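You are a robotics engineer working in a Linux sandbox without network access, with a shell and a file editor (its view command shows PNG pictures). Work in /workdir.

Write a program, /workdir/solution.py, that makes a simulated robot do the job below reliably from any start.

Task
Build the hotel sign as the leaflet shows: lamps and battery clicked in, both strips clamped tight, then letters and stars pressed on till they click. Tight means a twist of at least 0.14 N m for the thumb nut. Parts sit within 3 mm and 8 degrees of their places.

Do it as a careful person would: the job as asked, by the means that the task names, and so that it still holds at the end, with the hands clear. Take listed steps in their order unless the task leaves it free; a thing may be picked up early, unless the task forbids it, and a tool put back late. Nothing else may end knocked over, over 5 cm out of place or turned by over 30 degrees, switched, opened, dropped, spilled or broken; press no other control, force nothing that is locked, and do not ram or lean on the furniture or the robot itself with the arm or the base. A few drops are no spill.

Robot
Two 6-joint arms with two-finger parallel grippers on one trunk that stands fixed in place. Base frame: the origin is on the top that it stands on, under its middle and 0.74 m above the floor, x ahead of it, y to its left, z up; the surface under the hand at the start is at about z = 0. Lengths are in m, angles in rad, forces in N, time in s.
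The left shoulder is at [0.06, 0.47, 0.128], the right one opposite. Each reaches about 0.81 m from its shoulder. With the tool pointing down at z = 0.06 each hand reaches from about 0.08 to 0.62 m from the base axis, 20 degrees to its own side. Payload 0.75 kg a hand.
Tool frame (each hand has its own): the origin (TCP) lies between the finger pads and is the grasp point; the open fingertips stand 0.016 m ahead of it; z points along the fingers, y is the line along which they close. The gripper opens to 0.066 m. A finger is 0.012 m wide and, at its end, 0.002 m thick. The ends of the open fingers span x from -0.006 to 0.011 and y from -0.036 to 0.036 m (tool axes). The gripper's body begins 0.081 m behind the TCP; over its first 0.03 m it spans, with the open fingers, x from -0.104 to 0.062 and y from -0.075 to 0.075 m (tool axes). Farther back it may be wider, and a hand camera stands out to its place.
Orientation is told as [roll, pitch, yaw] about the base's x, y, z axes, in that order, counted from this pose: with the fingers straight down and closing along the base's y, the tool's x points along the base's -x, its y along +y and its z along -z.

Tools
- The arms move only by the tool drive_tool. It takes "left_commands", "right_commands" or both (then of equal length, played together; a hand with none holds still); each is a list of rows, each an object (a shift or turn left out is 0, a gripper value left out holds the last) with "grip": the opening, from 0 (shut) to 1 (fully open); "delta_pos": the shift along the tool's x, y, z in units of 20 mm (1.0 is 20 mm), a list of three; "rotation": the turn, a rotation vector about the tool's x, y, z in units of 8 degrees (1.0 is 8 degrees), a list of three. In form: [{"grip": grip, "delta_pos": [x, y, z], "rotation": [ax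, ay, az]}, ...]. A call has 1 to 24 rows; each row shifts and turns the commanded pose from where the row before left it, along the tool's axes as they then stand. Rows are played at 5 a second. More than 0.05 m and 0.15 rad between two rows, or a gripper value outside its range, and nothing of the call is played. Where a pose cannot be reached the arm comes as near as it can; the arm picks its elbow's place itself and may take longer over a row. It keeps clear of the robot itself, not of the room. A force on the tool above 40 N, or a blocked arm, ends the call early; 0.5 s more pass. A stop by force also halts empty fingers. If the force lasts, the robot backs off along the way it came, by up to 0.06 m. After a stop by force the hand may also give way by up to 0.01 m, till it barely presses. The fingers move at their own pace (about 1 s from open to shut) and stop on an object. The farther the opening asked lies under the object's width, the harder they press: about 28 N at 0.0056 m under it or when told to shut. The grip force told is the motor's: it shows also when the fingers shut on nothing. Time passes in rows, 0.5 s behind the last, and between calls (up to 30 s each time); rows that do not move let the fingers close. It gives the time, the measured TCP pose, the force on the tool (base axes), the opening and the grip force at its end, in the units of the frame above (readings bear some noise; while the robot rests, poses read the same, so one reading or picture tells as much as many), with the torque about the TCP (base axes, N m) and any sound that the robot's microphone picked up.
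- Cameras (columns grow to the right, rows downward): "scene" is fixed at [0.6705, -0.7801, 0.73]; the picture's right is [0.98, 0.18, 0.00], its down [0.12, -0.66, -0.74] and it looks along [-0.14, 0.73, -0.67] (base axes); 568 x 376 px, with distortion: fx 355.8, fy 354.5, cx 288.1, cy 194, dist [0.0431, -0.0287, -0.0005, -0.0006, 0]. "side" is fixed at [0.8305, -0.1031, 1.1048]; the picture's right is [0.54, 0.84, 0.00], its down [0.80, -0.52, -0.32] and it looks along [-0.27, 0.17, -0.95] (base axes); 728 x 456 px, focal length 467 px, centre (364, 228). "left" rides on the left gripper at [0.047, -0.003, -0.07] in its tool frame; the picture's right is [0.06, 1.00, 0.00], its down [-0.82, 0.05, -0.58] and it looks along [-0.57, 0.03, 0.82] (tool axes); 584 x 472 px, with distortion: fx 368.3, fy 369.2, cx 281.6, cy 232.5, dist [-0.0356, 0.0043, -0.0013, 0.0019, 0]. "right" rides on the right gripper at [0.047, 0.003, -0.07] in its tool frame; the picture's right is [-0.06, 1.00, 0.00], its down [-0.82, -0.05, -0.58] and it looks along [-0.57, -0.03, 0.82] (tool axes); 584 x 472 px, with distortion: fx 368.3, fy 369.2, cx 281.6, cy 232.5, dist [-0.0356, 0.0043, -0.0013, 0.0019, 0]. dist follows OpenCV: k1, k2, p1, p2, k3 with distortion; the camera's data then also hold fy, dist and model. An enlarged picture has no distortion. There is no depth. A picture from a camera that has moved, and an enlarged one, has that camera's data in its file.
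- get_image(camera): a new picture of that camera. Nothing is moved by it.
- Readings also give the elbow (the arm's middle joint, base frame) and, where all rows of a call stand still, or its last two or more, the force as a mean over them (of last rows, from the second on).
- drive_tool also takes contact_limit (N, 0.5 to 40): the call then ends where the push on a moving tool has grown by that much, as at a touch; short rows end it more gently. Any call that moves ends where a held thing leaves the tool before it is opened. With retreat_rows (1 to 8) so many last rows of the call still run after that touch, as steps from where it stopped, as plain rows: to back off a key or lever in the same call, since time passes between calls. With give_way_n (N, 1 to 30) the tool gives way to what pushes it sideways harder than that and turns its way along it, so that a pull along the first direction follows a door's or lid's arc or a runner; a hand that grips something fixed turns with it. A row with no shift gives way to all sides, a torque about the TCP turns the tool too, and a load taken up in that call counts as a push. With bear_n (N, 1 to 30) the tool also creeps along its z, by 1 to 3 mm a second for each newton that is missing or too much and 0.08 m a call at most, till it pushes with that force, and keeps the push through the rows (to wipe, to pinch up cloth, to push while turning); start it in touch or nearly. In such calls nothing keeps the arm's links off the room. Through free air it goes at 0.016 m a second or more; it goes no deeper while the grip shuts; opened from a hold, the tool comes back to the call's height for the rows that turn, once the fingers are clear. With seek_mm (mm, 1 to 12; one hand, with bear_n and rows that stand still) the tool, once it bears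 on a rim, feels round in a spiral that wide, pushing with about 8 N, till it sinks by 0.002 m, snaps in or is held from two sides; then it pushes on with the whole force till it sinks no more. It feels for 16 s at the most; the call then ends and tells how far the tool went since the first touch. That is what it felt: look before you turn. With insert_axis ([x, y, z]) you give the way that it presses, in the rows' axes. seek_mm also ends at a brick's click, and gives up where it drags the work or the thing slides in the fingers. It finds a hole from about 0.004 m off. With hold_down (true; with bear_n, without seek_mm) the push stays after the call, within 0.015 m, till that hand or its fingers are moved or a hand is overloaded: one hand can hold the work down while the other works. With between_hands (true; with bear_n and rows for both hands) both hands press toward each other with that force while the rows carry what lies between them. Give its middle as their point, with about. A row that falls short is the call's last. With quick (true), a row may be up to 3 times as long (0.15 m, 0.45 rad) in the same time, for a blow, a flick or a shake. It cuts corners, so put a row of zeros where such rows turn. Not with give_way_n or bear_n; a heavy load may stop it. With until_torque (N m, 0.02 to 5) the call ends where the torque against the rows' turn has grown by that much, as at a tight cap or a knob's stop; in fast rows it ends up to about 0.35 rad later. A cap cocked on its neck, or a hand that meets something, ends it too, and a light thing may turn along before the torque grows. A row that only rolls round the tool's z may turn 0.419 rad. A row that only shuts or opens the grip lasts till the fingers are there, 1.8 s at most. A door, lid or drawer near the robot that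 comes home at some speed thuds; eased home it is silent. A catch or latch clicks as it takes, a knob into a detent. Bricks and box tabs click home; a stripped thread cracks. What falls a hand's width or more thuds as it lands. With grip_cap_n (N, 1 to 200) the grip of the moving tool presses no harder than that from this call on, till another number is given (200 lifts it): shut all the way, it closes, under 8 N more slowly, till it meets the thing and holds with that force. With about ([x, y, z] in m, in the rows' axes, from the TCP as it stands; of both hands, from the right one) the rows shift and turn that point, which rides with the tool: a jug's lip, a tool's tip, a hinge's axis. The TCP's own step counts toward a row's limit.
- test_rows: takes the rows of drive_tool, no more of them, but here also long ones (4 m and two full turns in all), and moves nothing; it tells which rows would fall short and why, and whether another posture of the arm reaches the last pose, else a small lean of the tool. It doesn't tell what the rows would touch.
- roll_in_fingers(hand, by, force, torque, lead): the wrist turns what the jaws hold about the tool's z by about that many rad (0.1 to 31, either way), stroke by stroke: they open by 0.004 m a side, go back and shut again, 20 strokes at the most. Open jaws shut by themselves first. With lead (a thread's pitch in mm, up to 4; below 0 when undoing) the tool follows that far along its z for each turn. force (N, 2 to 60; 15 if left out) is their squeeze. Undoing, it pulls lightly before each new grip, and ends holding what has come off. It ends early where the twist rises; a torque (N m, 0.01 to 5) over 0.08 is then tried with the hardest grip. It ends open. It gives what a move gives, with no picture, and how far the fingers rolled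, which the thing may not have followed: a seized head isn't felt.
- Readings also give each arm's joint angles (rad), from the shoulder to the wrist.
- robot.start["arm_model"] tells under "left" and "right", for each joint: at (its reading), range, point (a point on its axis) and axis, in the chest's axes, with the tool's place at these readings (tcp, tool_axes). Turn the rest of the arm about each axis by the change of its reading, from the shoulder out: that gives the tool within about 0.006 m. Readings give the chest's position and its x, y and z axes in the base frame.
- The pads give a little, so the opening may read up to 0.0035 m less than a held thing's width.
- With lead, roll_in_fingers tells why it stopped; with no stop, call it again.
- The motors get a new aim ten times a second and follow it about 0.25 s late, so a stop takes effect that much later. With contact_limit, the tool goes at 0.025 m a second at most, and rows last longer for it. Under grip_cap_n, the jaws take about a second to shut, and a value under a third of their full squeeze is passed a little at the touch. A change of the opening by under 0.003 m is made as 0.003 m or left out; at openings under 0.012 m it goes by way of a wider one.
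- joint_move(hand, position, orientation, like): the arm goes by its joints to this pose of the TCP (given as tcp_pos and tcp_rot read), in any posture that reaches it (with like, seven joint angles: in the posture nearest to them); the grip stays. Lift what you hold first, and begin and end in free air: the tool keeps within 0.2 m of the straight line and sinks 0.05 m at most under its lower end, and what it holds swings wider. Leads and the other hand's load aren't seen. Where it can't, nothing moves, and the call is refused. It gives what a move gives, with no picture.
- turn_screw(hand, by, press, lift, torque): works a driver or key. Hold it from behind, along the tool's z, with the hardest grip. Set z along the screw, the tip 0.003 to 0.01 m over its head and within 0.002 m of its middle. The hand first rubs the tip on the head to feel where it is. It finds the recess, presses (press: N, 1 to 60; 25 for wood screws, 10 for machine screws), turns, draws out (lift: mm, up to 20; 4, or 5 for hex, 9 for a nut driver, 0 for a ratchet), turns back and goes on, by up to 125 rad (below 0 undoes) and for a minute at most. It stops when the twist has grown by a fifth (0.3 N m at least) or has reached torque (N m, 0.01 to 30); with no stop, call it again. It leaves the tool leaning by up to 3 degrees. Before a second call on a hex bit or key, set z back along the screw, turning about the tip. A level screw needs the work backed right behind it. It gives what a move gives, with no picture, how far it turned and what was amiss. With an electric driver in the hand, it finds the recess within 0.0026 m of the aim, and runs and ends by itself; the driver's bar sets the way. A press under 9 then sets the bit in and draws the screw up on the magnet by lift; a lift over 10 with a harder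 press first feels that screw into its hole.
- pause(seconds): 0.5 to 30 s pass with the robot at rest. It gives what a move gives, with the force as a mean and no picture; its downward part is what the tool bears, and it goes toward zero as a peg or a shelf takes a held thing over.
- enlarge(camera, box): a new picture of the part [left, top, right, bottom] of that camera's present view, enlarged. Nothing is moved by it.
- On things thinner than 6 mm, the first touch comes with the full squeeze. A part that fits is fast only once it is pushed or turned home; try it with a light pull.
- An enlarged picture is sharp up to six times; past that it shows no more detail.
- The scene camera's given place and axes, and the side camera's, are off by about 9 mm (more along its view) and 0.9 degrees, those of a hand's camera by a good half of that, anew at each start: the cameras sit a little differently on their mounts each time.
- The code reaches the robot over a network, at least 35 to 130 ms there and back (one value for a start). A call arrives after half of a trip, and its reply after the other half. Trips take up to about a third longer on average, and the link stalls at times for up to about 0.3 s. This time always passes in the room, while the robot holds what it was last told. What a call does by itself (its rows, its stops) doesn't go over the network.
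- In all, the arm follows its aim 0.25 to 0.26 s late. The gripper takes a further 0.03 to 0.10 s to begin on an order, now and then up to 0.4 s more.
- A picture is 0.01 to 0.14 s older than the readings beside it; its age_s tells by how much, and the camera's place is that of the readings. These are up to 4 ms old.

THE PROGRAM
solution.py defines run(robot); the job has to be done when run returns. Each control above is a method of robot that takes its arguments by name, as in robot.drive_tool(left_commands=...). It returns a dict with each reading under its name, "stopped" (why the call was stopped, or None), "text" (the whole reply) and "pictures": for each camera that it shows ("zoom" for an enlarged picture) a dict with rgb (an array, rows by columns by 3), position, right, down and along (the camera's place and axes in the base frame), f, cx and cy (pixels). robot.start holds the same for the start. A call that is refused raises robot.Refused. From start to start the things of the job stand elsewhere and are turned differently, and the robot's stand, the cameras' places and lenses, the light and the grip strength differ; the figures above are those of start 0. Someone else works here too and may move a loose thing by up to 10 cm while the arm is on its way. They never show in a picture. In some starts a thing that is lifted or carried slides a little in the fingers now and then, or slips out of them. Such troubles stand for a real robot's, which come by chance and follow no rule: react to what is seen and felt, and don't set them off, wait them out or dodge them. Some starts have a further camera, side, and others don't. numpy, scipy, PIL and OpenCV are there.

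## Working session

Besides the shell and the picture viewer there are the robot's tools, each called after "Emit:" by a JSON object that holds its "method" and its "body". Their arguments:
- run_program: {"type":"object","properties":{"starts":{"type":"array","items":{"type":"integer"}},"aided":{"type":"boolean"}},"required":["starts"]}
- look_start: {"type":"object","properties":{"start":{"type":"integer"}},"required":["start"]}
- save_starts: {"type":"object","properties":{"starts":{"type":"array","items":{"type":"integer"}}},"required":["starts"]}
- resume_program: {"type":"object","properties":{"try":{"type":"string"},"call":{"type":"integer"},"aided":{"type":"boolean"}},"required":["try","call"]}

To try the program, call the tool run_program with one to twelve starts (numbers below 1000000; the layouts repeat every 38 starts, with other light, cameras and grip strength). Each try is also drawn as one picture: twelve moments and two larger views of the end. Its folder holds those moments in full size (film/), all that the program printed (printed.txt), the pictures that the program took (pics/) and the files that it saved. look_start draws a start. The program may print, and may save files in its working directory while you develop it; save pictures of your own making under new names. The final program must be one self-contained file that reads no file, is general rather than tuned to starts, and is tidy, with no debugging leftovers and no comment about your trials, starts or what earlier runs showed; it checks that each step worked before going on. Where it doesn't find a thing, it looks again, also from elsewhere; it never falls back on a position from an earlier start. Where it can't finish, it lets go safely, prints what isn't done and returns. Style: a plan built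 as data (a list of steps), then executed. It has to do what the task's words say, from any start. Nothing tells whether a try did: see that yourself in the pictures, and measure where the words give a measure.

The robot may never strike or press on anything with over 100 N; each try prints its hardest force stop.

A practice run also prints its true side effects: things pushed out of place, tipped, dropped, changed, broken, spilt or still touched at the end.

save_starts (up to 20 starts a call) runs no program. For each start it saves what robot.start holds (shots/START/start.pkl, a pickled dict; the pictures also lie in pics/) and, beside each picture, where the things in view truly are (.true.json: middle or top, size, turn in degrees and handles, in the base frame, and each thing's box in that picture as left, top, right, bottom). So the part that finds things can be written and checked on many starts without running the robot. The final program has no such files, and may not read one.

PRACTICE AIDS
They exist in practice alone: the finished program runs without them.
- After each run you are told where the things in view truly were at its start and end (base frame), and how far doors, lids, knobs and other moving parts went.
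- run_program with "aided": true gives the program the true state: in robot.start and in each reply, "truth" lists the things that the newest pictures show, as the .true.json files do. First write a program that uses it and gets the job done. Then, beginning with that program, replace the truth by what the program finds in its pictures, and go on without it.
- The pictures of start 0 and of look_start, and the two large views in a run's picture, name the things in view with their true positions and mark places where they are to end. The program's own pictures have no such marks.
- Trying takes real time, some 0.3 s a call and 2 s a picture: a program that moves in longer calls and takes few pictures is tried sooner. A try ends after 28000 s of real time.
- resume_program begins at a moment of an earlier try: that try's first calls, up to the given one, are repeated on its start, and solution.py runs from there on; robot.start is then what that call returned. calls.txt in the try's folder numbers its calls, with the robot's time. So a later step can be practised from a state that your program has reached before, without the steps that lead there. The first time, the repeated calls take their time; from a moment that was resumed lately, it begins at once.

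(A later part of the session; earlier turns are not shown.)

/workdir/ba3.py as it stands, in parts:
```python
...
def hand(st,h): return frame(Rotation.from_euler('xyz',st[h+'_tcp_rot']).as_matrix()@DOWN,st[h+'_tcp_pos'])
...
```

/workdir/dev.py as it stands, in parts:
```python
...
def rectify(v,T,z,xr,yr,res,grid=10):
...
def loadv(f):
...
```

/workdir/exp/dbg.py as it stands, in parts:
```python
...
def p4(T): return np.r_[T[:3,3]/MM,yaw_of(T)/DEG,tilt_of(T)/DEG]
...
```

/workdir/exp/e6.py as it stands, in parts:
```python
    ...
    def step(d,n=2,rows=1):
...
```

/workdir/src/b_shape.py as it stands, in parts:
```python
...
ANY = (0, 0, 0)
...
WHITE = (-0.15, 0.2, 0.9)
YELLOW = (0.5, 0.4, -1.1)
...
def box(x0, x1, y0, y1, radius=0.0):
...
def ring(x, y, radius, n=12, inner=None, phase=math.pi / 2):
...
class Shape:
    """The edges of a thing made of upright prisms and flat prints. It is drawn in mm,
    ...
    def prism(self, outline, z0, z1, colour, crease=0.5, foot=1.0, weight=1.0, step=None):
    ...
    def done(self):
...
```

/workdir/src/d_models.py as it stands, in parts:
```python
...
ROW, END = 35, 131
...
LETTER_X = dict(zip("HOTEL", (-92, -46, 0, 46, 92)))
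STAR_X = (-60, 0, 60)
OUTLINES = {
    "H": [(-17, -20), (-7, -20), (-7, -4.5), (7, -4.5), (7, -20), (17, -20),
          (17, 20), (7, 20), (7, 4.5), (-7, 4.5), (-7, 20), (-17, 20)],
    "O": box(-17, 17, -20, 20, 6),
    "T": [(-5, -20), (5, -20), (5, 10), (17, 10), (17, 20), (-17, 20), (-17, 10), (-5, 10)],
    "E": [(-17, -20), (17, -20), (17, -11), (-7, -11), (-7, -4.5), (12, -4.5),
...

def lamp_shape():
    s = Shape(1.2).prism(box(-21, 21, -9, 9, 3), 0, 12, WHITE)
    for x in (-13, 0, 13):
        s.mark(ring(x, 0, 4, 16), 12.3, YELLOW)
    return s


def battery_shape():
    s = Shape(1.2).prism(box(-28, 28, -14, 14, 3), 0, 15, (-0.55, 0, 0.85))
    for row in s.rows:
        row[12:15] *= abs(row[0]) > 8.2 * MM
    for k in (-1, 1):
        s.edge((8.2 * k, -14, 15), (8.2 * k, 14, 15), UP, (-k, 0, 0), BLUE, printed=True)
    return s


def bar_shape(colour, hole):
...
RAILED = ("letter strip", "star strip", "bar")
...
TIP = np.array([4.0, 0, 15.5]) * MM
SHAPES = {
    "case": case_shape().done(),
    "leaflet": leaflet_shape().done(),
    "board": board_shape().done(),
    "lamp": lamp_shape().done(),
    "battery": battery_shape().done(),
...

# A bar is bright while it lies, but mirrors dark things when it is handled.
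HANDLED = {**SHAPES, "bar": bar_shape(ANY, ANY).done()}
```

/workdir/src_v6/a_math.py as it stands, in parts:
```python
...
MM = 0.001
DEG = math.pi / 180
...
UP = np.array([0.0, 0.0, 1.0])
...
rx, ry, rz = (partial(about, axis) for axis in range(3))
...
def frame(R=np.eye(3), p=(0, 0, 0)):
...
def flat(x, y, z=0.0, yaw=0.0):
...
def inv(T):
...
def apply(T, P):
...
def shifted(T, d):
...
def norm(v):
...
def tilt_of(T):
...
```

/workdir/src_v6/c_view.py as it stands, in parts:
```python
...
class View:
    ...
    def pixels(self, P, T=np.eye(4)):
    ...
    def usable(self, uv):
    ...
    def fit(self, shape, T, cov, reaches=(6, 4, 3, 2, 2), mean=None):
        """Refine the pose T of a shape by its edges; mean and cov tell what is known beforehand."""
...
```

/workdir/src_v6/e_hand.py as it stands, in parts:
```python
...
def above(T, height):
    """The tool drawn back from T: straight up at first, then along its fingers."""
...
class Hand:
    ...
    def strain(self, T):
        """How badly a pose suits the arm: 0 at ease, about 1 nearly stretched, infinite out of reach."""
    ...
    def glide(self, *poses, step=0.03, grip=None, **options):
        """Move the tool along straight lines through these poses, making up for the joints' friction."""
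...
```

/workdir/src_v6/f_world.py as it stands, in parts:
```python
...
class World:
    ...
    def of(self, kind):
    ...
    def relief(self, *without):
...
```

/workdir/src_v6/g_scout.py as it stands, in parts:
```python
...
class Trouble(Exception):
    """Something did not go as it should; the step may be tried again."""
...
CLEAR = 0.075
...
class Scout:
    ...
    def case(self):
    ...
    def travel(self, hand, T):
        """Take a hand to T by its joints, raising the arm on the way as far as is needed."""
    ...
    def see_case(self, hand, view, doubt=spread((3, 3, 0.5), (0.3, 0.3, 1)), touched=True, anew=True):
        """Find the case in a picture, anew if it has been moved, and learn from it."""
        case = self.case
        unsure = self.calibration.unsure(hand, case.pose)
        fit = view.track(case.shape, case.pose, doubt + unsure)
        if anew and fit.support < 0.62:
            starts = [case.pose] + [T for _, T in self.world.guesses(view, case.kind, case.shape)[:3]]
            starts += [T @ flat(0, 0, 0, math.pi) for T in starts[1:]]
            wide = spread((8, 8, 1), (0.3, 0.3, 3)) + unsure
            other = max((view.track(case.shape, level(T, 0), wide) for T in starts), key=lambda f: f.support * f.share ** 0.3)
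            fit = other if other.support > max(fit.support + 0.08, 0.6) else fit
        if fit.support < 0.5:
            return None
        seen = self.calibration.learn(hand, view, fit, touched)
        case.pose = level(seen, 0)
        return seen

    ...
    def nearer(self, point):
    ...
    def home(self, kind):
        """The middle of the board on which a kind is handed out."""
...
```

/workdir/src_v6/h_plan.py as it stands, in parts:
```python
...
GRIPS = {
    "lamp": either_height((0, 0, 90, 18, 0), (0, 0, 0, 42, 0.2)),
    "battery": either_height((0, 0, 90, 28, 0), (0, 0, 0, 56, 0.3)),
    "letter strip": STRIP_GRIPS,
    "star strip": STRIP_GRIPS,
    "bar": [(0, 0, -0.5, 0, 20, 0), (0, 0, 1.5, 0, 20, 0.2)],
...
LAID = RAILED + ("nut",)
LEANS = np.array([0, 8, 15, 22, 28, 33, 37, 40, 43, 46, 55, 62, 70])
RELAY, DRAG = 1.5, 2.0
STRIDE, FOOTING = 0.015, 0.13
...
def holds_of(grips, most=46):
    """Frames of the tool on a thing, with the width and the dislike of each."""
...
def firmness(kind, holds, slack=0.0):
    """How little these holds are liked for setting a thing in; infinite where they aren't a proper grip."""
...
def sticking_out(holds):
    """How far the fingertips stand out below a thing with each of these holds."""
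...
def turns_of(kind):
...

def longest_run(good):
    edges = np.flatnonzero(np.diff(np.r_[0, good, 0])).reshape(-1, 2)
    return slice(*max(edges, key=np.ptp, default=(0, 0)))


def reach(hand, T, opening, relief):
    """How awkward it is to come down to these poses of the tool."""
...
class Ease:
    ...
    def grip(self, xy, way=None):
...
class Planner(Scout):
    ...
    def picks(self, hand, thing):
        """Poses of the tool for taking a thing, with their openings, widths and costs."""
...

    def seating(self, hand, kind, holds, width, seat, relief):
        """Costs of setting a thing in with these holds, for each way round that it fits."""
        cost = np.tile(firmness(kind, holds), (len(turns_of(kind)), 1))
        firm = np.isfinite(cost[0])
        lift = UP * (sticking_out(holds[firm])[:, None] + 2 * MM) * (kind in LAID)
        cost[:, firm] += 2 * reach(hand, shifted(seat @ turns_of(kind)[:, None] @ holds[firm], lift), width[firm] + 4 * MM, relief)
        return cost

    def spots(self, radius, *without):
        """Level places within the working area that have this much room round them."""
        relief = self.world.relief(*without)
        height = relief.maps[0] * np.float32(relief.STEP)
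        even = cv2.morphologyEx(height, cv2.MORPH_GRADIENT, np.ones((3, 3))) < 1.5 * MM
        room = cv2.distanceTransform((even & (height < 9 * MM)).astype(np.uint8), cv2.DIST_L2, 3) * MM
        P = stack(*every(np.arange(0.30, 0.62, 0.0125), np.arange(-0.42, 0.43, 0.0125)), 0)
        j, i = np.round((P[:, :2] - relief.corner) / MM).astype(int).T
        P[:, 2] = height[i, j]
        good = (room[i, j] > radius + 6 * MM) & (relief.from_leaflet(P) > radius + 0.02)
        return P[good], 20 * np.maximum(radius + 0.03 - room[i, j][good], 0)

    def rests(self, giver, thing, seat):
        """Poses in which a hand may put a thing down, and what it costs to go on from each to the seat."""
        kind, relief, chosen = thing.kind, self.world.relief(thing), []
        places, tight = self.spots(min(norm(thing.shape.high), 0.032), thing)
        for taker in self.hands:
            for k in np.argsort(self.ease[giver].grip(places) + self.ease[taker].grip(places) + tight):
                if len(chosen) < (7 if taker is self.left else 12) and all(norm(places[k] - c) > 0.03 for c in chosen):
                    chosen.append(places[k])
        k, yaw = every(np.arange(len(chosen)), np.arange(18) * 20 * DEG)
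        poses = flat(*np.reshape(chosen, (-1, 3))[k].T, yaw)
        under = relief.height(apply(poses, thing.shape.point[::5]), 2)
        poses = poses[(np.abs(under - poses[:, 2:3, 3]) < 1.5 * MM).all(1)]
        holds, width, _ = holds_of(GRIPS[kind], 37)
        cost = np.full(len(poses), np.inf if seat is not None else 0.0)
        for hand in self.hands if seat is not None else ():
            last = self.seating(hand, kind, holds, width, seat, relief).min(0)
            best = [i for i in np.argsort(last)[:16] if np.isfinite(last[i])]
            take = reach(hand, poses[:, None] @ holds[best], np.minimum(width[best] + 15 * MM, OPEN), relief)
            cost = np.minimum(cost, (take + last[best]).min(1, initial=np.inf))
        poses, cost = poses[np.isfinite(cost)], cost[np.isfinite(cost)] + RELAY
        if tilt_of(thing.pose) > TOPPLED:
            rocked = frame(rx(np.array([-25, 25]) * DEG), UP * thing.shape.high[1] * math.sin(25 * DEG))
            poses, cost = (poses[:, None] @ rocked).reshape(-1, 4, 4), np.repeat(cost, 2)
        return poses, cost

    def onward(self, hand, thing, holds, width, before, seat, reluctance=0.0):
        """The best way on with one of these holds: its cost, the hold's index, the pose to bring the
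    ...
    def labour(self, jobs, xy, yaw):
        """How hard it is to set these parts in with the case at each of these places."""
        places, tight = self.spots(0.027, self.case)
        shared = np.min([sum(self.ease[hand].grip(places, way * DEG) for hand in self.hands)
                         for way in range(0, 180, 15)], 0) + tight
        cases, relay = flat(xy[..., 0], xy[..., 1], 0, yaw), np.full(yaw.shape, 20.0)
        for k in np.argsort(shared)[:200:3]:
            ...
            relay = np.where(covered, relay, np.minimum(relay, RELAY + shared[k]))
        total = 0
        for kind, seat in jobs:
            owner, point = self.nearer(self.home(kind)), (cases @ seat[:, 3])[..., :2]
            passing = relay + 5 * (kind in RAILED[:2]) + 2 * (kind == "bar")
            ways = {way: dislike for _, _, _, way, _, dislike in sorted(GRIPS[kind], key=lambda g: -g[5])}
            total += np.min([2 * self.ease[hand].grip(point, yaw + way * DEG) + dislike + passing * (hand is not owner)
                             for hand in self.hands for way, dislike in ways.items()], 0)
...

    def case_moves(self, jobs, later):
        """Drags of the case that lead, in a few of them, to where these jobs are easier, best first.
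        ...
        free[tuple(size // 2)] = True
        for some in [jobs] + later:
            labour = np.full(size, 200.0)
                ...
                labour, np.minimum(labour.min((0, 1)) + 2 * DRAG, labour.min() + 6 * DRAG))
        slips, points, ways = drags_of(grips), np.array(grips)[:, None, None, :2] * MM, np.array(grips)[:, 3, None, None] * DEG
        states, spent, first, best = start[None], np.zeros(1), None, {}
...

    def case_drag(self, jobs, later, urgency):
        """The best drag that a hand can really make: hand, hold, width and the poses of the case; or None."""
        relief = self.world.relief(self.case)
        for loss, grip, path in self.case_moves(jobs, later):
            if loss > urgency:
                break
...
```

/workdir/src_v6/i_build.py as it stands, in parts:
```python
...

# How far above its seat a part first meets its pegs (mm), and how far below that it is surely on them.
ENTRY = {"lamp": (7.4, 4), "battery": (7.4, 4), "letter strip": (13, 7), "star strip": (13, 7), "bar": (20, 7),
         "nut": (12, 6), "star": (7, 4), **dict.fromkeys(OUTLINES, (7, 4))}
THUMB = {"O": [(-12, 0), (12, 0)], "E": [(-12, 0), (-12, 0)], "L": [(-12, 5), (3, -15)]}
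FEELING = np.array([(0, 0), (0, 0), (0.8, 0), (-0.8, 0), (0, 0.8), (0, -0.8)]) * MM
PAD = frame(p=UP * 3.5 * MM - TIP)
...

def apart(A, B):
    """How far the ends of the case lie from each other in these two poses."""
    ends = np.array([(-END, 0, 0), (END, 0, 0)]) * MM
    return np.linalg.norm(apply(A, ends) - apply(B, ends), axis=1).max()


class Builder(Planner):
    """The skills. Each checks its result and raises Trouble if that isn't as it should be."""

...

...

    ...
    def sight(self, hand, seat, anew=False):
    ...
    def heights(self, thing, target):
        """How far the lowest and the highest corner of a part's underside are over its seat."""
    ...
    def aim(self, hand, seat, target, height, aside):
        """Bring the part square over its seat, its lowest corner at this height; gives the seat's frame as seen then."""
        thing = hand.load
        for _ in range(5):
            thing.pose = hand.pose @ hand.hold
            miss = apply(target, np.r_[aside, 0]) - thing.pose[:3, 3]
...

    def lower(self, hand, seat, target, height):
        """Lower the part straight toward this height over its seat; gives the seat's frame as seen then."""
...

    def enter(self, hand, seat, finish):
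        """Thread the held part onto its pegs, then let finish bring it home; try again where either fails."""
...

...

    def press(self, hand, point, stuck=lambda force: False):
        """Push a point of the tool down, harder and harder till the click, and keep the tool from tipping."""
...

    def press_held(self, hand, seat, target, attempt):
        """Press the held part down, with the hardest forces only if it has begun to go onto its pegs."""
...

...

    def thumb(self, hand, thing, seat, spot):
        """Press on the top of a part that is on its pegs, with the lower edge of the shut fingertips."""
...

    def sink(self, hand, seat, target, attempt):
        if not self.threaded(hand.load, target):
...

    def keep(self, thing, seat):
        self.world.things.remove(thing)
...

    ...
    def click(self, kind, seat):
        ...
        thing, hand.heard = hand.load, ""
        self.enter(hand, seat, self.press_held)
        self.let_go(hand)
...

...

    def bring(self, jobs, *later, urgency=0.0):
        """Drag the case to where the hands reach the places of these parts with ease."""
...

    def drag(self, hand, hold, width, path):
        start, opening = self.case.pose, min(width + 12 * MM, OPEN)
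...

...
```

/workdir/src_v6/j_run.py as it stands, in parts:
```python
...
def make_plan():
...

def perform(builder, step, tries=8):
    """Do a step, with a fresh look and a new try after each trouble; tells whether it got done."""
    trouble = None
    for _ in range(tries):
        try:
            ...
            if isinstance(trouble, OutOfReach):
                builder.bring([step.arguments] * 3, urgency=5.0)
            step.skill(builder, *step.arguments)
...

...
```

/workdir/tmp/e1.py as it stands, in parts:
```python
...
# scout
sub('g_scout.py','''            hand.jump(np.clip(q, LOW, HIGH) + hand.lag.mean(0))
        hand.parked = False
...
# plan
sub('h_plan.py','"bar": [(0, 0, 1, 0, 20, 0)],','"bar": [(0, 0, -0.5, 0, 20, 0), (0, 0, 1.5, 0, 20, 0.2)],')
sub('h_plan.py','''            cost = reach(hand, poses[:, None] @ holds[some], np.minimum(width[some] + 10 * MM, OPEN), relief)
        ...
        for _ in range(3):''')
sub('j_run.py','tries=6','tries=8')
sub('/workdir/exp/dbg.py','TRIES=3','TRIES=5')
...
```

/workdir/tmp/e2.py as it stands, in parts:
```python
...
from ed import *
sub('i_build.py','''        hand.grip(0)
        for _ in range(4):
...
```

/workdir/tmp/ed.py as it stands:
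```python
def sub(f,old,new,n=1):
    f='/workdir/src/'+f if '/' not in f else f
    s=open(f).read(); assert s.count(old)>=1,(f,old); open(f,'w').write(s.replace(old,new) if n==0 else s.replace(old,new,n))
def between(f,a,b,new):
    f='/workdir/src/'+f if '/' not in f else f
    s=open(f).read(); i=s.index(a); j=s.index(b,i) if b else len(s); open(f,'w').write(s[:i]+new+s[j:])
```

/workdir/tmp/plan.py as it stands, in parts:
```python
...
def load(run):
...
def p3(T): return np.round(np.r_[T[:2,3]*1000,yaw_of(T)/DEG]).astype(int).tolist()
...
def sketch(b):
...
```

```bash
cd /workdir; python3 - <<'E'
import sys; sys.path.insert(0,'tmp')
from ed import *
# models
between('d_models.py','def lamp_shape','def battery_shape','''def lamp_shape(colour):
    s = Shape(1.2).prism(box(-21, 21, -9, 9, 3), 0, 12, colour)
    for x in (-13, 0, 13):
        s.prism(ring(x, 0, 3.8, 16), 12, 12.6, YELLOW, crease=0)
    return s


''')
sub('d_models.py','"lamp": lamp_shape().done()','"lamp": lamp_shape(WHITE).done()')
sub('d_models.py','''# A bar is bright while it lies, but mirrors dark things when it is handled.
HANDLED = {**SHAPES, "bar": bar_shape(ANY, ANY).done()}''','''# Bars and lamps are bright while they lie, but may look dark under the gripper.
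HANDLED = {**SHAPES, "bar": bar_shape(ANY, ANY).done(), "lamp": lamp_shape(ANY).done()}''')
# case threshold
sub('g_scout.py','''        if fit.support < 0.5:
            return None''','''        if fit.support < (0.5 if anew else 0.38):
            return None''')
# planner
between('h_plan.py','    def seating(','    def spots(','''    def seating(self, hand, kind, holds, width, seat, relief):
        """Costs of setting a thing in with these holds, for each way round that it fits. Holds that are
        only planned come out a little otherwise, and a low camera is bad for pressing."""
        cost = np.tile(firmness(kind, holds), (len(turns_of(kind)), 1))
        firm = np.isfinite(cost[0])
        lift = UP * (sticking_out(holds[firm])[:, None] + 2 * MM) * (kind in LAID)
        T = shifted(seat @ turns_of(kind)[:, None] @ holds[firm], lift)
        opening = np.broadcast_to(width[firm] + 4 * MM, T.shape[:2])
        extra = 2 * reach(hand, T, opening, relief) + 12 * np.minimum(T[..., 2, 0], 0) ** 2 * (kind not in LAID)
        good = np.isfinite(extra)
        for yaw, lean in WOBBLES if len(holds) > 1 else ():
            near = frame(rz(yaw) @ T[good, :3, :3] @ ry(lean), T[good, :3, 3] - UP * MM)
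            extra[good] += 0.8 * np.isinf(relief.cost(hand, near, opening[good]))
        cost[:, firm] += extra
        return cost

''')
sub('h_plan.py','RELAY, DRAG = 1.5, 2.0','WOBBLES = np.array([(4, 3), (4, -3), (-4, 3), (-4, -3)]) * DEG\nRELAY, DRAG = 1.5, 2.0')
sub('h_plan.py','''            owner, point = self.nearer(self.home(kind)), (cases @ seat[:, 3])[..., :2]
            passing = relay + 5 * (kind in RAILED[:2]) + 2 * (kind == "bar")
''','''            point, passing = (cases @ seat[:, 3])[..., :2], relay + 6 * (kind in RAILED)
            far = {hand: np.mean([ease.grip(t.middle) > 4 for t in self.world.of(kind)] or 0) for hand, ease in self.ease.items()}
''')
sub('h_plan.py','passing * (hand is not owner)','passing * far[hand]')
sub('h_plan.py','def case_moves(self, jobs, later):','def case_moves(self, jobs, later, shunned):')
between('h_plan.py','        for some in [jobs] + later:','        slips, points','''        near = ndimage.maximum_filter(free, 3, mode="wrap")
        for some in [jobs] + later:
            labour = np.full(size, 200.0)
            labour[near] = self.labour(some, grid[near][:, :2], grid[near][:, 2])
            labour = np.where(free, ndimage.uniform_filter(labour, 3, mode="wrap"), 200)
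            goal = np.where(free, labour, np.inf) if some is jobs else goal + np.minimum(
                labour, np.minimum(labour.min((0, 1)) + 2 * DRAG, labour.min() + 6 * DRAG))
        for pose in shunned:
            goal += 30 * (apart(flat(grid[..., 0], grid[..., 1], 0, grid[..., 2]), pose) < 0.035)
''')
sub('h_plan.py','def case_drag(self, jobs, later, urgency):','def case_drag(self, jobs, later, shunned, gain):')
sub('h_plan.py','''self.case_moves(jobs, later):
            if loss > urgency:''','''self.case_moves(jobs, later, shunned):
            if -loss < gain:''')
sub('h_plan.py','''def longest_run(''','''def apart(A, B):
    """How far the ends of the case lie from each other in these two poses."""
    ends = np.array([(-END, 0, 0), (END, 0, 0)]) * MM
    return np.linalg.norm(apply(A, ends) - apply(B, ends), axis=-1).max(-1)


def longest_run(''')
between('i_build.py','def apart(A, B)','class Builder','')
between('i_build.py','    def bring(','    def drag(','''    def bring(self, jobs, *later, shunned=()):
        """Drag the case to where the hands reach the places of these parts with ease."""
        for k in range(8):
            drag = self.case_drag(jobs, list(later), shunned, 0.5 + 0.5 * k)
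            if not drag:
                return
            self.drag(*drag)

''')
# entering
between('i_build.py','# How far above its seat','THUMB','''# How far above its seat a part first meets its pegs (mm), and how far below that it is surely on them.
ENTRY = {"lamp": (6.4, 3), "battery": (6.4, 3), "letter strip": (13, 7), "star strip": (13, 7), "bar": (20, 7),
         "nut": (12, 6), "star": (7, 3), **dict.fromkeys(OUTLINES, (7, 3))}
''')
sub('i_build.py','FEELING = np.array([(0, 0), (0, 0), (0.8, 0), (-0.8, 0), (0, 0.8), (0, -0.8)]) * MM','FEELING = np.array([(0, 0), (0, 0), (0, 0), (1, 0), (-1, 0), (0, 1), (0, -1), (0, 0)]) * MM')
between('i_build.py','    def enter(','    def press(self','''    def enter(self, hand, seat):
        """Thread the held part onto its pegs, pressing if it is one that clicks; gives the seat's frame."""
        thing, bias = hand.load, np.zeros(2)
        top, depth = np.array(ENTRY[thing.kind]) * MM
        self.travel(hand, above(self.case.pose @ seat @ inv(hand.hold), CLEAR))
        self.scene = apply(self.case.pose, seat[:3, 3])
        target = self.sight(hand, seat, anew=True)
        for attempt, feeling in enumerate(FEELING):
            askew = tilt_of(inv(target) @ thing.pose) > 3 * DEG or np.ptp(self.heights(thing, target)) > 4 * MM
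            for height in (top + 0.02, top + 0.007) if askew or not attempt else ():
                T = above(target @ inv(hand.hold), height)
                if not np.isfinite(hand.strain(T)):
                    raise Trouble(f"the place of the {thing.kind} is no longer within reach")
                hand.glide(T, step=0.015)
                target = self.sight(hand, seat)
            if not np.isfinite(firmness(thing.kind, inv(hand.hold)[None], 3)[0]):
                raise Trouble(f"the {thing.kind} has slid in the fingers")
            aside = bias + feeling
            target = self.aim(hand, seat, target, top + 0.004, aside)
            target = self.lower(hand, seat, shifted(target, target[:3, :2] @ aside), top - depth)
            if thing.kind not in LAID:
                square = norm((inv(target) @ thing.pose)[:2, 3] - aside) < 1.6 * MM
                self.press_held(hand, target, min(26 + 3 * attempt, 37) if square else 13)
                if "snap" in hand.heard:
                    return target
                target = self.sight(hand, seat)
                bias = self.misjudged(hand, target)
            if self.threaded(thing, target):
                return target
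            target = self.lower(hand, seat, target, top + 0.005)
        raise Trouble(f"the {thing.kind} doesn't go on")

    def threaded(self, thing, target):
        return self.heights(thing, target)[1] < (ENTRY[thing.kind][0] - 2.7) * MM

    def misjudged(self, hand, target):
        """A part that stands level on top of its pegs is at a known height. If it is seen at another, its
        distance from the camera is misjudged, and so it is seen this far beside its true place."""
        seen = inv(target) @ hand.load.pose
        ray = seen[:3, 3] - (inv(target) @ hand.pose @ hand.mount)[:3, 3]
        error = np.clip(seen[2, 3] - ENTRY[hand.load.kind][0] * MM, -1.5 * MM, 2 * MM)
        return error * ray[:2] / ray[2] * (tilt_of(seen) < 4 * DEG)

''')
between('i_build.py','    def press_held(','    def thumb(','''    def press_held(self, hand, target, most):
        """Press the held part down, with more than this force only if it has begun to go onto its pegs."""
        def stuck(force):
            hand.load.pose = hand.pose @ hand.hold
            return force > (37 if self.threaded(hand.load, target) else most)

        self.press(hand, TIP, stuck)

''')
between('i_build.py','    def sink(','    def keep(','')
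sub('i_build.py','self.enter(hand, seat, self.press_held)','self.enter(hand, seat)')
sub('i_build.py','''        thing = hand.load
        self.enter(hand, seat, self.sink)
''','''        thing, target = hand.load, self.enter(hand, seat)
        if kind != "nut":
            hand.glide(above(target @ inv(hand.hold), MM), step=0.005)
''')
sub('j_run.py','''def perform(builder, step, tries=8):''','''def perform(builder, step, tries=10):''')
sub('j_run.py','    trouble = None\n','    trouble, shunned = None, []\n')
sub('j_run.py','''                builder.bring([step.arguments] * 3, urgency=5.0)''','''                shunned.append(builder.case.pose)
                builder.bring([step.arguments] * 3, shunned=shunned)''')
E
cat tmp/plan.py; ls runs/*/world.pkl
```

```text
from dev import *
import resource
def load(run):
    n=int(run.split('start')[1])%38; b=Builder(FakeRobot(n)); d=pk(f'runs/{run}/world.pkl')
    for k,T,tr in d['things']:
        b.world.things.append(Thing(k,T))
        if tr: b.world.things[-1].shape=TRAY
    b.calibration.state[:]=d['state']; b.survey=lambda:None; b.look_round(); return b
def p3(T): return np.round(np.r_[T[:2,3]*1000,yaw_of(T)/DEG]).astype(int).tolist()
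def lean(T): return round(math.acos(np.clip(-T[2,2],-1,1))/DEG*(1 if T[2,0]>=0 else -1))
def dry(b,trail):
    out=[]
    def drag(hand,hold,width,path):
        b.case.pose=path[-1]; out.append(f'-{hand.name[0]} w{width*1000:.0f} x{apply(hold,TIP)[0]*1000:.0f} l{lean(hold)} n{len(path)}-> {p3(b.case.pose)}')
    b.drag=drag
    for st in make_plan()[1:-1]:
        t=time.process_time()
        if st.skill is Builder.bring:
            out.append(f'\n  BRING {p3(b.case.pose)}'); trail.append(b.case.pose); b.bring(*st.arguments); out.append('(%.0fs)\n   '%(time.process_time()-t))
        elif st.skill is Builder.tighten:
            c=[b.spindle(h,b.case.pose@st.arguments[1],b.world.relief()) for h in b.hands]; k=int(np.argmin([x[1] for x in c])); out.append('spin %s%d/%.1f;'%('lr'[k],len(c[k][0]),c[k][1]))
        else:
            kind,seat=st.arguments
            if not b.world.of(kind): out.append(f'no {kind};'); continue
            th=min(b.world.of(kind),key=lambda t:min(e.grip(t.middle) for e in b.ease.values())); msg=kind.replace(' strip','S')
            for _ in range(4):
                hand,T,op=b.route(th,b.case.pose@seat)
                if not hand: msg+=' NOWAY'; break
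                hold=inv(th.pose)@T
                c,_,pose,turn=b.onward(hand,th,hold[None],np.array([min(holds_of(GRIPS[kind])[1],key=lambda x:abs(x+0.012-op))]),np.zeros(1),b.case.pose@seat,1.0)
                msg+=f' {hand.name[0]}{lean(T)}'
                if pose is None: msg+=' STUCK'; break
                if turn is not None: msg+='=%.1f'%c+('/e%.2f'%hand.ik(pose@hold)[2] if hand.ik(pose@hold)[2]<0.45 else ''); break
                th.pose=level(pose,b.world.floor(kind,pose)); msg+='>'
            b.keep(th,seat); out.append(msg+(' (%.0fs)'%(time.process_time()-t) if time.process_time()-t>8 else '')+';')
    trail.append(b.case.pose)
    return ' '.join(out)
def sketch(b):
    im=np.full((330,520,3),255,np.uint8)
    f=lambda P:np.round(np.c_[(0.65-P[:,1])*400,(0.82-P[:,0])*400]).astype(np.int32)
    for t in b.world.things:
        cv2.polylines(im,[cv2.convexHull(f(apply(t.pose,t.shape.point)))],True,(0,0,0) if t.kind!='leaflet' else (0,140,255))
    for h in b.hands: cv2.circle(im,tuple(f(h.shoulder[None])[0].tolist()),int(0.58*400),(200,200,200))
    return im,f
if __name__=='__main__':
    ims=[]
    for run in sys.argv[1:]:
        t=time.process_time(); b=load(run); t1=time.process_time()-t; im,f=sketch(b); trail=[]
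        print(run,'load %.0f'%t1,dry(b,trail),'\n  cpu %.0f MB %.0f'%(time.process_time()-t,resource.getrusage(resource.RUSAGE_SELF).ru_maxrss/1024),flush=True)
        for T,c in zip(trail[1:],((0,0,255),(0,180,0),(255,0,0))):
            cv2.polylines(im,[cv2.convexHull(f(apply(T,OUTLINE)))],True,c); cv2.circle(im,tuple(f(apply(T,[(0.12,-0.035,0)]))[0].tolist()),3,c,-1)
        cv2.putText(im,run,(5,20),0,0.6,(0,0,0)); cv2.imwrite(f'tmp/plan_{run}.png',im)
runs/017_start30/world.pkl
runs/017_start8/world.pkl
runs/018_start22/world.pkl
runs/018_start27/world.pkl
runs/019_start27/world.pkl
runs/019_start3/world.pkl
runs/019_start37/world.pkl
runs/021_start1/world.pkl
runs/021_start27/world.pkl
runs/021_start3/world.pkl
runs/021_start5/world.pkl
runs/023_start27/world.pkl
runs/023_start5/world.pkl
runs/024_start27/world.pkl
runs/024_start5/world.pkl
```

```bash
cd /workdir; export PYTHONPATH=$PYTHONPATH:.; (python3 tmp/plan.py 024_start27 024_start5 021_start1 > tmp/a.txt 2>&1 &  python3 tmp/plan.py 021_start3 019_start37 017_start8 > tmp/b.txt 2>&1; wait); cat tmp/a.txt tmp/b.txt
```

```text
024_start27 load 4 
  BRING [546, 84, 175] -l w21 x132 l0 n4-> [510, 68, -173] -l w26 x105 l-8 n5-> [509, 114, 171] (3s)
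    lamp l28=1.1; lamp l8=0.1; lamp l-1=0.0; lamp l25=2.1; 
  BRING [509, 114, 171] -l w21 x132 l22 n6-> [560, 87, -172] -r w21 x132 l28 n8-> [564, 24, -147] -l w21 x-132 l-33 n13-> [472, 37, -104] (4s)
    battery r22=2.6; letterS r-22=1.5; starS r28=1.7; bar NOWAY; bar NOWAY; nut r-28> l8=0.0; spin l29/0.0; nut r28=0.6; spin r29/0.0; 
  BRING [472, 37, -104] -l w50 x-94 l15 n4-> [441, 58, -91] (2s)
    H l9=0.0; O l22=0.5; T l-9> l8=0.0; E l15=0.4; L l23> l28=1.4; star l8=0.0; star l22=0.6; star l15=1.7; 
  cpu 20 MB 239
024_start5 load 4 
  BRING [524, 20, 21] -l w21 x-132 l-8 n8-> [543, 75, -5] -l w26 x57 l37 n5-> [505, 22, -16] -l w21 x-132 l8 n5-> [553, 24, -31] -r w21 x132 l-37 n15-> [448, 10, -80] (5s)
    lamp l-9=0.0; lamp l15=0.2; lamp l19=1.5; lamp l15=0.2; 
  BRING [448, 10, -80] -l w26 x-105 l8 n3-> [456, -34, -80] (2s)
    battery r16=1.0; letterS r22=0.4; starS r-28=2.2; bar NOWAY; bar r11=0.0; nut r15> l0=0.0; spin l29/0.0; nut r22=0.4; spin r29/0.0; 
  BRING [456, -34, -80] -r w50 x95 l8 n4-> [441, 14, -88] (2s)
    H l-1=0.0; O l43=1.5; T l-16=1.5; E l22=0.4; L l15> l28=0.8; star l8=0.1; star l22=0.4; star l33=1.3; 
  cpu 19 MB 304
021_start1 load 4 
  BRING [541, -57, 25] -r w21 x-132 l0 n9-> [454, -42, 0] -l w21 x-132 l0 n9-> [498, 6, -30] -r w21 x132 l-28 n11-> [421, -14, -66] -l w21 x-132 l8 n7-> [471, -27, -89] -r w26 x105 l0 n4-> [438, -2, -101] (6s)
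    lamp l0=0.0; lamp l15=0.2; lamp l14> r8=0.0; lamp l22=0.6; 
  BRING [438, -2, -101] (1s)
    battery r15=0.5; letterS r15=0.2; starS r-22=1.0; bar r22> l0=0.0; bar r0=0.0; nut r15> l0=0.0; spin l29/0.0; nut r28=0.6; spin r29/0.0; 
  BRING [438, -2, -101] (1s)
    H l-1=0.0; O l22=0.4; T l28=0.6; E l-31> r8=0.1; L r6=0.2; star l15=0.2; star l22=0.5; star l24=1.0; 
  cpu 20 MB 343
021_start3 load 4 
  BRING [428, -131, -106] -r w21 x132 l0 n11-> [511, -112, -71] -r w26 x-56 l22 n6-> [442, -144, -56] (3s)
    lamp l-5> r15=0.2; lamp l0> r15=0.2; lamp l25> r15=0.2; lamp l0> r15=0.2; 
  BRING [442, -144, -56] -r w26 x0 l0 n1-> [433, -156, -56] (2s)
    battery r-1=0.3; letterS r0=0.0; starS r0=0.0; bar r0=0.0; bar r1=0.0; nut r0=0.0; spin r29/0.0; nut r8=0.0; spin r29/0.0; 
  BRING [433, -156, -56] (1s)
    H l0> r15=0.3; O l22> r8=0.0; T l0> r15=0.2; E l9> r8=0.0; L l16> r15=0.2; star l37=1.4; star l8> r8=0.0; star l0> r15=0.2; 
  cpu 22 MB 236
019_start37 load 4 
  BRING [471, 16, 102] -r w21 x-132 l15 n7-> [413, 62, 84] (2s)
    lamp l22=0.7; lamp l8=0.1; lamp l0=0.0; lamp l8=0.0; 
  BRING [413, 62, 84] -l w26 x-1 l22 n5-> [460, 4, 84] (2s)
    battery r22> l8=0.3; letterS r0> r28=0.9; starS r15=0.4; bar r1=0.0; bar r13> l0=0.0; nut r22=0.4; spin r29/0.0; nut r28> l8=0.0; spin l29/0.0; 
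  BRING [460, 4, 84] -r w50 x2 l28 n6-> [400, 66, 91] (2s)
    H l23=2.5; O l22> l15=0.3; T l-9=0.6; E l8=0.0; L l9=0.0; star l15=0.2; star l-1=0.0; star l0=0.0; 
  cpu 18 MB 295
017_start8 load 3 
  BRING [533, -20, -106] -r w21 x132 l0 n4-> [493, -37, -116] -l w21 x-132 l-15 n7-> [446, -7, -94] (3s)
    lamp l6=0.0; lamp l15=0.2; lamp l37=1.1; lamp l6=0.8; 
  BRING [446, -7, -94] -r w21 x132 l0 n3-> [438, -50, -92] (2s)
    battery r11=0.8; letterS r-15=0.4; starS r-28=1.5; bar NOWAY; bar r1=0.0; nut NOWAY; spin l29/0.1; nut r15=0.2; spin r29/0.0; 
  BRING [438, -50, -92] -r w50 x95 l-8 n4-> [448, 7, -96] (2s)
    H l8=2.4; O l26=0.8; T l15=0.2; E l15=0.8; L l25=0.9; star l3=0.2; star l22=0.6; star l15=2.7/e0.43; 
  cpu 17 MB 295
```

```bash
cd /workdir; export PYTHONPATH=$PYTHONPATH:.; cat > tmp/c8.py <<'E'
sys_path=__import__('sys').path.insert(0,'tmp')
from plan import *
ims=[]
for run,pose in (('024_start27',(472,37,-104)),('024_start5',(456,-34,-80)),('017_start8',(438,-50,-92))):
    b=load(run); b.case.pose=flat(pose[0]*MM,pose[1]*MM,0,pose[2]*DEG)
    for st in make_plan()[1:10]:
        if st.skill is not Builder.bring: b.keep(b.world.of(st.arguments[0])[0],st.arguments[1])
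    im,f=sketch(b)
    for th in b.world.of('bar'):
      print(run,'bar',p4(th.pose))
      for x in (-END,END):
        seat=b.case.pose@flat(x*MM,0,0.027)
        for h in b.hands:
            T,op,w,c=b.picks(h,th); rel=b.world.relief(th)
            holds,width,_=holds_of(GRIPS['bar'])
            print('  ',x,h.name,'picks',len(T),c.min(initial=99).round(1),'seat any',b.seating(h,'bar',holds,width,seat,rel).min().round(1),end=' ')
            if len(T):
                poses,after=b.rests(h,th,seat); print('rests',len(poses),'onward',b.onward(h,th,inv(th.pose)@T,w,c,seat)[0],end='')
            print()
    P,_=b.spots(0.032,th)
    for p in f(P): cv2.circle(im,tuple(p.tolist()),1,(0,200,0))
    ims.append(im)
cv2.imwrite('tmp/o.png',np.hstack(ims))
E
python3 tmp/c8.py
```

```text
024_start27 bar [ 460.4 -178.3   16.7   90.3    0.6]
   -131 left picks 0 99.0 seat any 0.0 
   -131 right picks 104 0.0 seat any inf rests 0 onward inf
   131 left picks 0 99.0 seat any inf 
   131 right picks 104 0.0 seat any 0.1 rests 170 onward 0.09085745049886097
024_start27 bar [ 429.  -228.5    9.5   90.    13. ]
   -131 left picks 0 99.0 seat any 0.0 
   -131 right picks 0 99.0 seat any inf 
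   131 left picks 0 99.0 seat any inf 
   131 right picks 0 99.0 seat any 0.1 
024_start5 bar [ 452.5 -277.7   16.5   90.6    0.5]
   -131 left picks 0 99.0 seat any 0.0 
   -131 right picks 120 0.0 seat any inf rests 18 onward inf
   131 left picks 0 99.0 seat any inf 
   131 right picks 120 0.0 seat any 0.0 rests 94 onward 0.01831073063880822
024_start5 bar [ 451.6 -223.8   13.2   91.    11.5]
   -131 left picks 0 99.0 seat any 0.0 
   -131 right picks 112 0.4 seat any inf rests 0 onward inf
   131 left picks 0 99.0 seat any inf 
   131 right picks 112 0.4 seat any 0.0 rests 102 onward 0.4269976268224507
017_start8 bar [ 460.1 -276.3   15.6   89.7    0.4]
   -131 left picks 0 99.0 seat any 0.1 
   -131 right picks 88 0.0 seat any inf rests 86 onward inf
   131 left picks 0 99.0 seat any inf 
   131 right picks 88 0.0 seat any 0.0 rests 40 onward 0.012687509526184085
017_start8 bar [ 460.3 -226.6   14.6   89.7    0.6]
   -131 left picks 0 99.0 seat any 0.1 
   -131 right picks 80 0.0 seat any inf rests 86 onward inf
   131 left picks 0 99.0 seat any inf 
   131 right picks 80 0.0 seat any 0.0 rests 38 onward 0.01925826032727152
```

View /workdir/tmp/o.png

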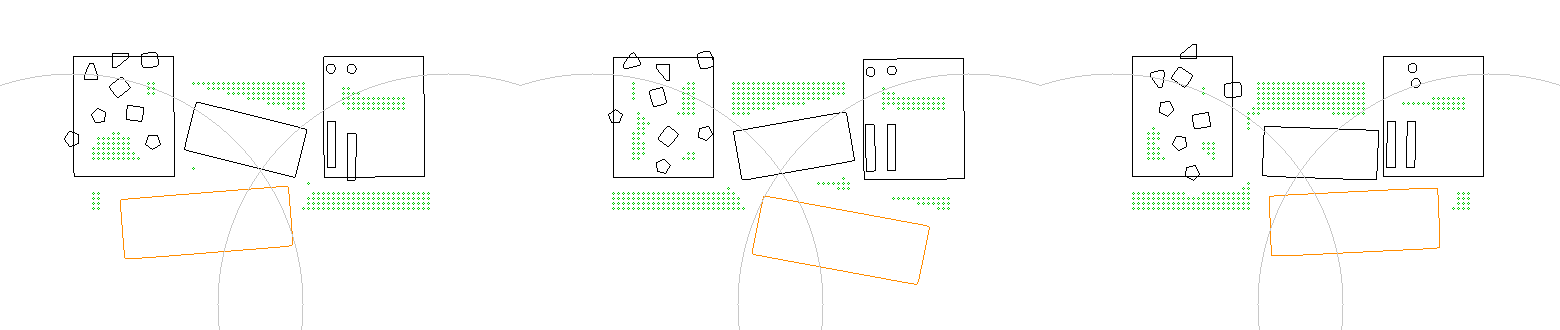

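```bash
cd /workdir; export PYTHONPATH=$PYTHONPATH:.; python3 - <<'E'
import sys; sys.path.insert(0,'tmp')
from ed import *
sub('h_plan.py','''        holds, width, _ = holds_of(GRIPS[kind], 37)
''','''        holds, width, _ = holds_of(GRIPS[kind], 40)
        lean = holds[:, 2, 0].round(2)
''')
sub('h_plan.py','''            best = [i for i in np.argsort(last)[:16] if np.isfinite(last[i])]
''','''            best = [i for like in np.unique(lean) for i in np.argsort(np.where(lean == like, last, np.inf))[:2]
                    if lean[i] == like and np.isfinite(last[i])]
''')
E
python3 tmp/c8.py | grep -v "picks 0"
```

```text
024_start27 bar [ 460.4 -178.3   16.7   90.3    0.6]
   -131 right picks 104 0.0 seat any inf rests 0 onward inf
   131 right picks 104 0.0 seat any 0.1 rests 170 onward 0.09085745049886097
024_start27 bar [ 429.  -228.5    9.5   90.    13. ]
024_start5 bar [ 452.5 -277.7   16.5   90.6    0.5]
   -131 right picks 120 0.0 seat any inf rests 18 onward inf
   131 right picks 120 0.0 seat any 0.0 rests 80 onward 0.01831073063880822
024_start5 bar [ 451.6 -223.8   13.2   91.    11.5]
   -131 right picks 112 0.4 seat any inf rests 0 onward inf
   131 right picks 112 0.4 seat any 0.0 rests 88 onward 0.4269976268224507
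017_start8 bar [ 460.1 -276.3   15.6   89.7    0.4]
   -131 right picks 88 0.0 seat any inf rests 86 onward inf
   131 right picks 88 0.0 seat any 0.0 rests 50 onward 0.012687509526184085
017_start8 bar [ 460.3 -226.6   14.6   89.7    0.6]
   -131 right picks 80 0.0 seat any inf rests 86 onward inf
   131 right picks 80 0.0 seat any 0.0 rests 48 onward 0.01925826032727152
```

```bash
cd /workdir; export PYTHONPATH=$PYTHONPATH:.; cat > tmp/c9.py <<'E'
sys_path=__import__('sys').path.insert(0,'tmp')
from plan import *
for run,pose in (('024_start5',(456,-34,-80)),('017_start8',(438,-50,-92))):
    b=load(run); b.case.pose=flat(pose[0]*MM,pose[1]*MM,0,pose[2]*DEG)
    for st in make_plan()[1:10]:
        if st.skill is not Builder.bring: b.keep(b.world.of(st.arguments[0])[0],st.arguments[1])
    th=b.world.of('bar')[0]; rel=b.world.relief(th); seat=b.case.pose@flat(-END*MM,0,0.027)
    holds,width,_=holds_of(GRIPS['bar']); L=np.array([lean(h) for h in holds])
    c=b.seating(b.left,'bar',holds,width,seat,rel).min(0); print('left seats',sorted(set(L[np.isfinite(c)])))
    T,op,w,c=b.picks(b.right,th); print('right picks',sorted(set(lean(t) for t in T)))
    poses,after=b.rests(b.right,th,seat); print([p3(p) for p in poses[::4]])
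    for x in (0.53,0.55,0.57):
      for y in (-0.04,0,0.04):
        P=flat(x,y,0.0005,np.arange(18)*20*DEG)
        for h in b.hands:
            c=reach(h,P[:,None]@holds,0.035,rel); print(x,y,h.name,[round(v,1) for v in c.min(1)[:9]],end=' ')
        print()
E
python3 tmp/c9.py
```

```text
left seats [np.int64(-46), np.int64(-43), np.int64(-40), np.int64(-37), np.int64(-33), np.int64(-28), np.int64(-22), np.int64(-15), np.int64(-8), np.int64(0), np.int64(8), np.int64(15), np.int64(22)]
right picks [-46, -43, -40, -37, -33, -28, -22, -15, -8, 0, 8, 15, 22, 28, 33, 37, 40, 43, 46]
[[312, 193, 0], [312, 193, 80], [312, 193, 160], [312, 193, -120], [312, 193, -40]]
0.53 -0.04 left [np.float64(inf), np.float64(inf), np.float64(inf), np.float64(inf), np.float64(inf), np.float64(inf), np.float64(inf), np.float64(inf), np.float64(inf)] 0.53 -0.04 right [np.float64(inf), np.float64(inf), np.float64(inf), np.float64(inf), np.float64(inf), np.float64(inf), np.float64(inf), np.float64(inf), np.float64(inf)] 
0.53 0 left [np.float64(inf), np.float64(inf), np.float64(inf), np.float64(inf), np.float64(inf), np.float64(inf), np.float64(inf), np.float64(inf), np.float64(inf)] 0.53 0 right [np.float64(inf), np.float64(inf), np.float64(inf), np.float64(inf), np.float64(inf), np.float64(inf), np.float64(inf), np.float64(inf), np.float64(inf)] 
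0.53 0.04 left [np.float64(inf), np.float64(inf), np.float64(inf), np.float64(inf), np.float64(inf), np.float64(2.1), np.float64(inf), np.float64(inf), np.float64(4.4)] 0.53 0.04 right [np.float64(inf), np.float64(inf), np.float64(inf), np.float64(inf), np.float64(inf), np.float64(inf), np.float64(inf), np.float64(inf), np.float64(inf)] 
0.55 -0.04 left [np.float64(inf), np.float64(inf), np.float64(inf), np.float64(inf), np.float64(inf), np.float64(inf), np.float64(inf), np.float64(inf), np.float64(inf)] 0.55 -0.04 right [np.float64(inf), np.float64(inf), np.float64(inf), np.float64(inf), np.float64(inf), np.float64(inf), np.float64(inf), np.float64(inf), np.float64(inf)] 
0.55 0 left [np.float64(3.0), np.float64(2.1), np.float64(inf), np.float64(inf), np.float64(2.0), np.float64(inf), np.float64(inf), np.float64(inf), np.float64(inf)] 0.55 0 right [np.float64(inf), np.float64(inf), np.float64(inf), np.float64(inf), np.float64(inf), np.float64(inf), np.float64(inf), np.float64(inf), np.float64(inf)] 
0.55 0.04 left [np.float64(0.9), np.float64(0.4), np.float64(0.8), np.float64(0.7), np.float64(0.8), np.float64(1.7), np.float64(inf), np.float64(inf), np.float64(inf)] 0.55 0.04 right [np.float64(inf), np.float64(inf), np.float64(inf), np.float64(inf), np.float64(inf), np.float64(inf), np.float64(inf), np.float64(inf), np.float64(inf)] 
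0.57 -0.04 left [np.float64(inf), np.float64(3.8), np.float64(inf), np.float64(inf), np.float64(inf), np.float64(inf), np.float64(inf), np.float64(inf), np.float64(inf)] 0.57 -0.04 right [np.float64(2.8), np.float64(inf), np.float64(inf), np.float64(inf), np.float64(inf), np.float64(inf), np.float64(1.4), np.float64(1.1), np.float64(1.2)] 
0.57 0 left [np.float64(inf), np.float64(1.6), np.float64(1.3), np.float64(1.4), np.float64(inf), np.float64(inf), np.float64(inf), np.float64(inf), np.float64(inf)] 0.57 0 right [np.float64(inf), np.float64(inf), np.float64(inf), np.float64(inf), np.float64(inf), np.float64(inf), np.float64(inf), np.float64(inf), np.float64(inf)] 
0.57 0.04 left [np.float64(2.0), np.float64(0.6), np.float64(0.9), np.float64(0.9), np.float64(1.1), np.float64(inf), np.float64(inf), np.float64(inf), np.float64(inf)] 0.57 0.04 right [np.float64(inf), np.float64(inf), np.float64(inf), np.float64(inf), np.float64(inf), np.float64(inf), np.float64(inf), np.float64(inf), np.float64(inf)] 
left seats [np.int64(-46), np.int64(-43), np.int64(-40), np.int64(-37), np.int64(-33), np.int64(-28), np.int64(-22), np.int64(-15), np.int64(-8), np.int64(0), np.int64(8), np.int64(15), np.int64(22)]
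right picks [-43, -40, -37, -33, -28, -22, -15, -8, 0, 8, 15, 22, 28, 33]
[[312, 180, 0], [312, 180, 80], [312, 180, 160], [312, 180, -120], [312, 180, -40], [312, 218, 40], [312, 218, 120], [312, 218, -160], [312, 218, -80], [312, 330, 0], [312, 330, 80], [312, 330, 160], [312, 330, -120], [312, 330, -40], [312, 293, 40], [312, 293, 160], [312, 293, -80], [312, 405, 0], [312, 405, 80], [312, 405, 160], [312, 405, -120], [312, 405, -40]]
0.53 -0.04 left [np.float64(inf), np.float64(inf), np.float64(inf), np.float64(inf), np.float64(inf), np.float64(inf), np.float64(inf), np.float64(inf), np.float64(inf)] 0.53 -0.04 right [np.float64(inf), np.float64(inf), np.float64(inf), np.float64(inf), np.float64(inf), np.float64(inf), np.float64(inf), np.float64(inf), np.float64(inf)] 
0.53 0 left [np.float64(inf), np.float64(inf), np.float64(inf), np.float64(2.4), np.float64(2.0), np.float64(inf), np.float64(inf), np.float64(inf), np.float64(inf)] 0.53 0 right [np.float64(inf), np.float64(inf), np.float64(inf), np.float64(inf), np.float64(inf), np.float64(inf), np.float64(inf), np.float64(inf), np.float64(inf)] 
0.53 0.04 left [np.float64(inf), np.float64(inf), np.float64(inf), np.float64(2.0), np.float64(0.8), np.float64(inf), np.float64(inf), np.float64(inf), np.float64(inf)] 0.53 0.04 right [np.float64(inf), np.float64(inf), np.float64(inf), np.float64(inf), np.float64(inf), np.float64(inf), np.float64(inf), np.float64(inf), np.float64(inf)] 
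0.55 -0.04 left [np.float64(inf), np.float64(inf), np.float64(2.4), np.float64(3.5), np.float64(inf), np.float64(inf), np.float64(inf), np.float64(inf), np.float64(inf)] 0.55 -0.04 right [np.float64(inf), np.float64(inf), np.float64(inf), np.float64(inf), np.float64(inf), np.float64(inf), np.float64(inf), np.float64(inf), np.float64(inf)] 
0.55 0 left [np.float64(2.3), np.float64(1.3), np.float64(1.0), np.float64(1.1), np.float64(1.7), np.float64(inf), np.float64(inf), np.float64(inf), np.float64(inf)] 0.55 0 right [np.float64(inf), np.float64(inf), np.float64(inf), np.float64(inf), np.float64(inf), np.float64(inf), np.float64(inf), np.float64(inf), np.float64(inf)] 
0.55 0.04 left [np.float64(1.2), np.float64(0.4), np.float64(0.7), np.float64(0.4), np.float64(0.8), np.float64(1.7), np.float64(inf), np.float64(inf), np.float64(inf)] 0.55 0.04 right [np.float64(inf), np.float64(inf), np.float64(inf), np.float64(inf), np.float64(inf), np.float64(inf), np.float64(inf), np.float64(inf), np.float64(inf)] 
0.57 -0.04 left [np.float64(inf), np.float64(3.0), np.float64(inf), np.float64(inf), np.float64(inf), np.float64(inf), np.float64(inf), np.float64(inf), np.float64(inf)] 0.57 -0.04 right [np.float64(inf), np.float64(inf), np.float64(inf), np.float64(inf), np.float64(inf), np.float64(inf), np.float64(inf), np.float64(inf), np.float64(inf)] 
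0.57 0 left [np.float64(inf), np.float64(1.6), np.float64(1.3), np.float64(1.4), np.float64(inf), np.float64(inf), np.float64(inf), np.float64(inf), np.float64(inf)] 0.57 0 right [np.float64(inf), np.float64(inf), np.float64(inf), np.float64(inf), np.float64(inf), np.float64(inf), np.float64(inf), np.float64(inf), np.float64(inf)] 
0.57 0.04 left [np.float64(2.0), np.float64(0.8), np.float64(0.9), np.float64(0.9), np.float64(1.3), np.float64(inf), np.float64(inf), np.float64(inf), np.float64(inf)] 0.57 0.04 right [np.float64(inf), np.float64(inf), np.float64(inf), np.float64(inf), np.float64(inf), np.float64(inf), np.float64(inf), np.float64(inf), np.float64(inf)] 
```

```bash
cd /workdir; export PYTHONPATH=$PYTHONPATH:.; cat > tmp/c1.py <<'E'
from dev import *
ims=[]
for f in sorted(glob.glob('runs/024_start27/v1[1-4]*_case.pkl'))[:12:2]:
    v,P=loadv(f)
    if v.usable(v.pixels(np.array([(-0.1,-0.035,0.03),(0.1,-0.035,0.03)]),P[-1])).sum()<2: continue
    im=rectify(v,P[-1],33,(-150,150),(-70,70),0.25,0)
    pins=[(LETTER_X[k]+x,y-35) for k,ps in dict(H=[(-12,0),(12,0)],O=[(-12,0),(12,0)],T=[(0,15),(0,-13)],E=[(-12,12),(-12,-12)],L=[(-12,12),(9,-15)]).items() for x,y in ps]+[(x,35) for x in STAR_X]
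    for x,y in pins: cv2.circle(im,(round((x+150)*4),round((70-y)*4)),10,(0,200,0),1)
    ims.append(im)
cv2.imwrite('tmp/o.png',np.vstack(ims[:2]))
E
python3 tmp/c1.py
```

```text
(no output)
```

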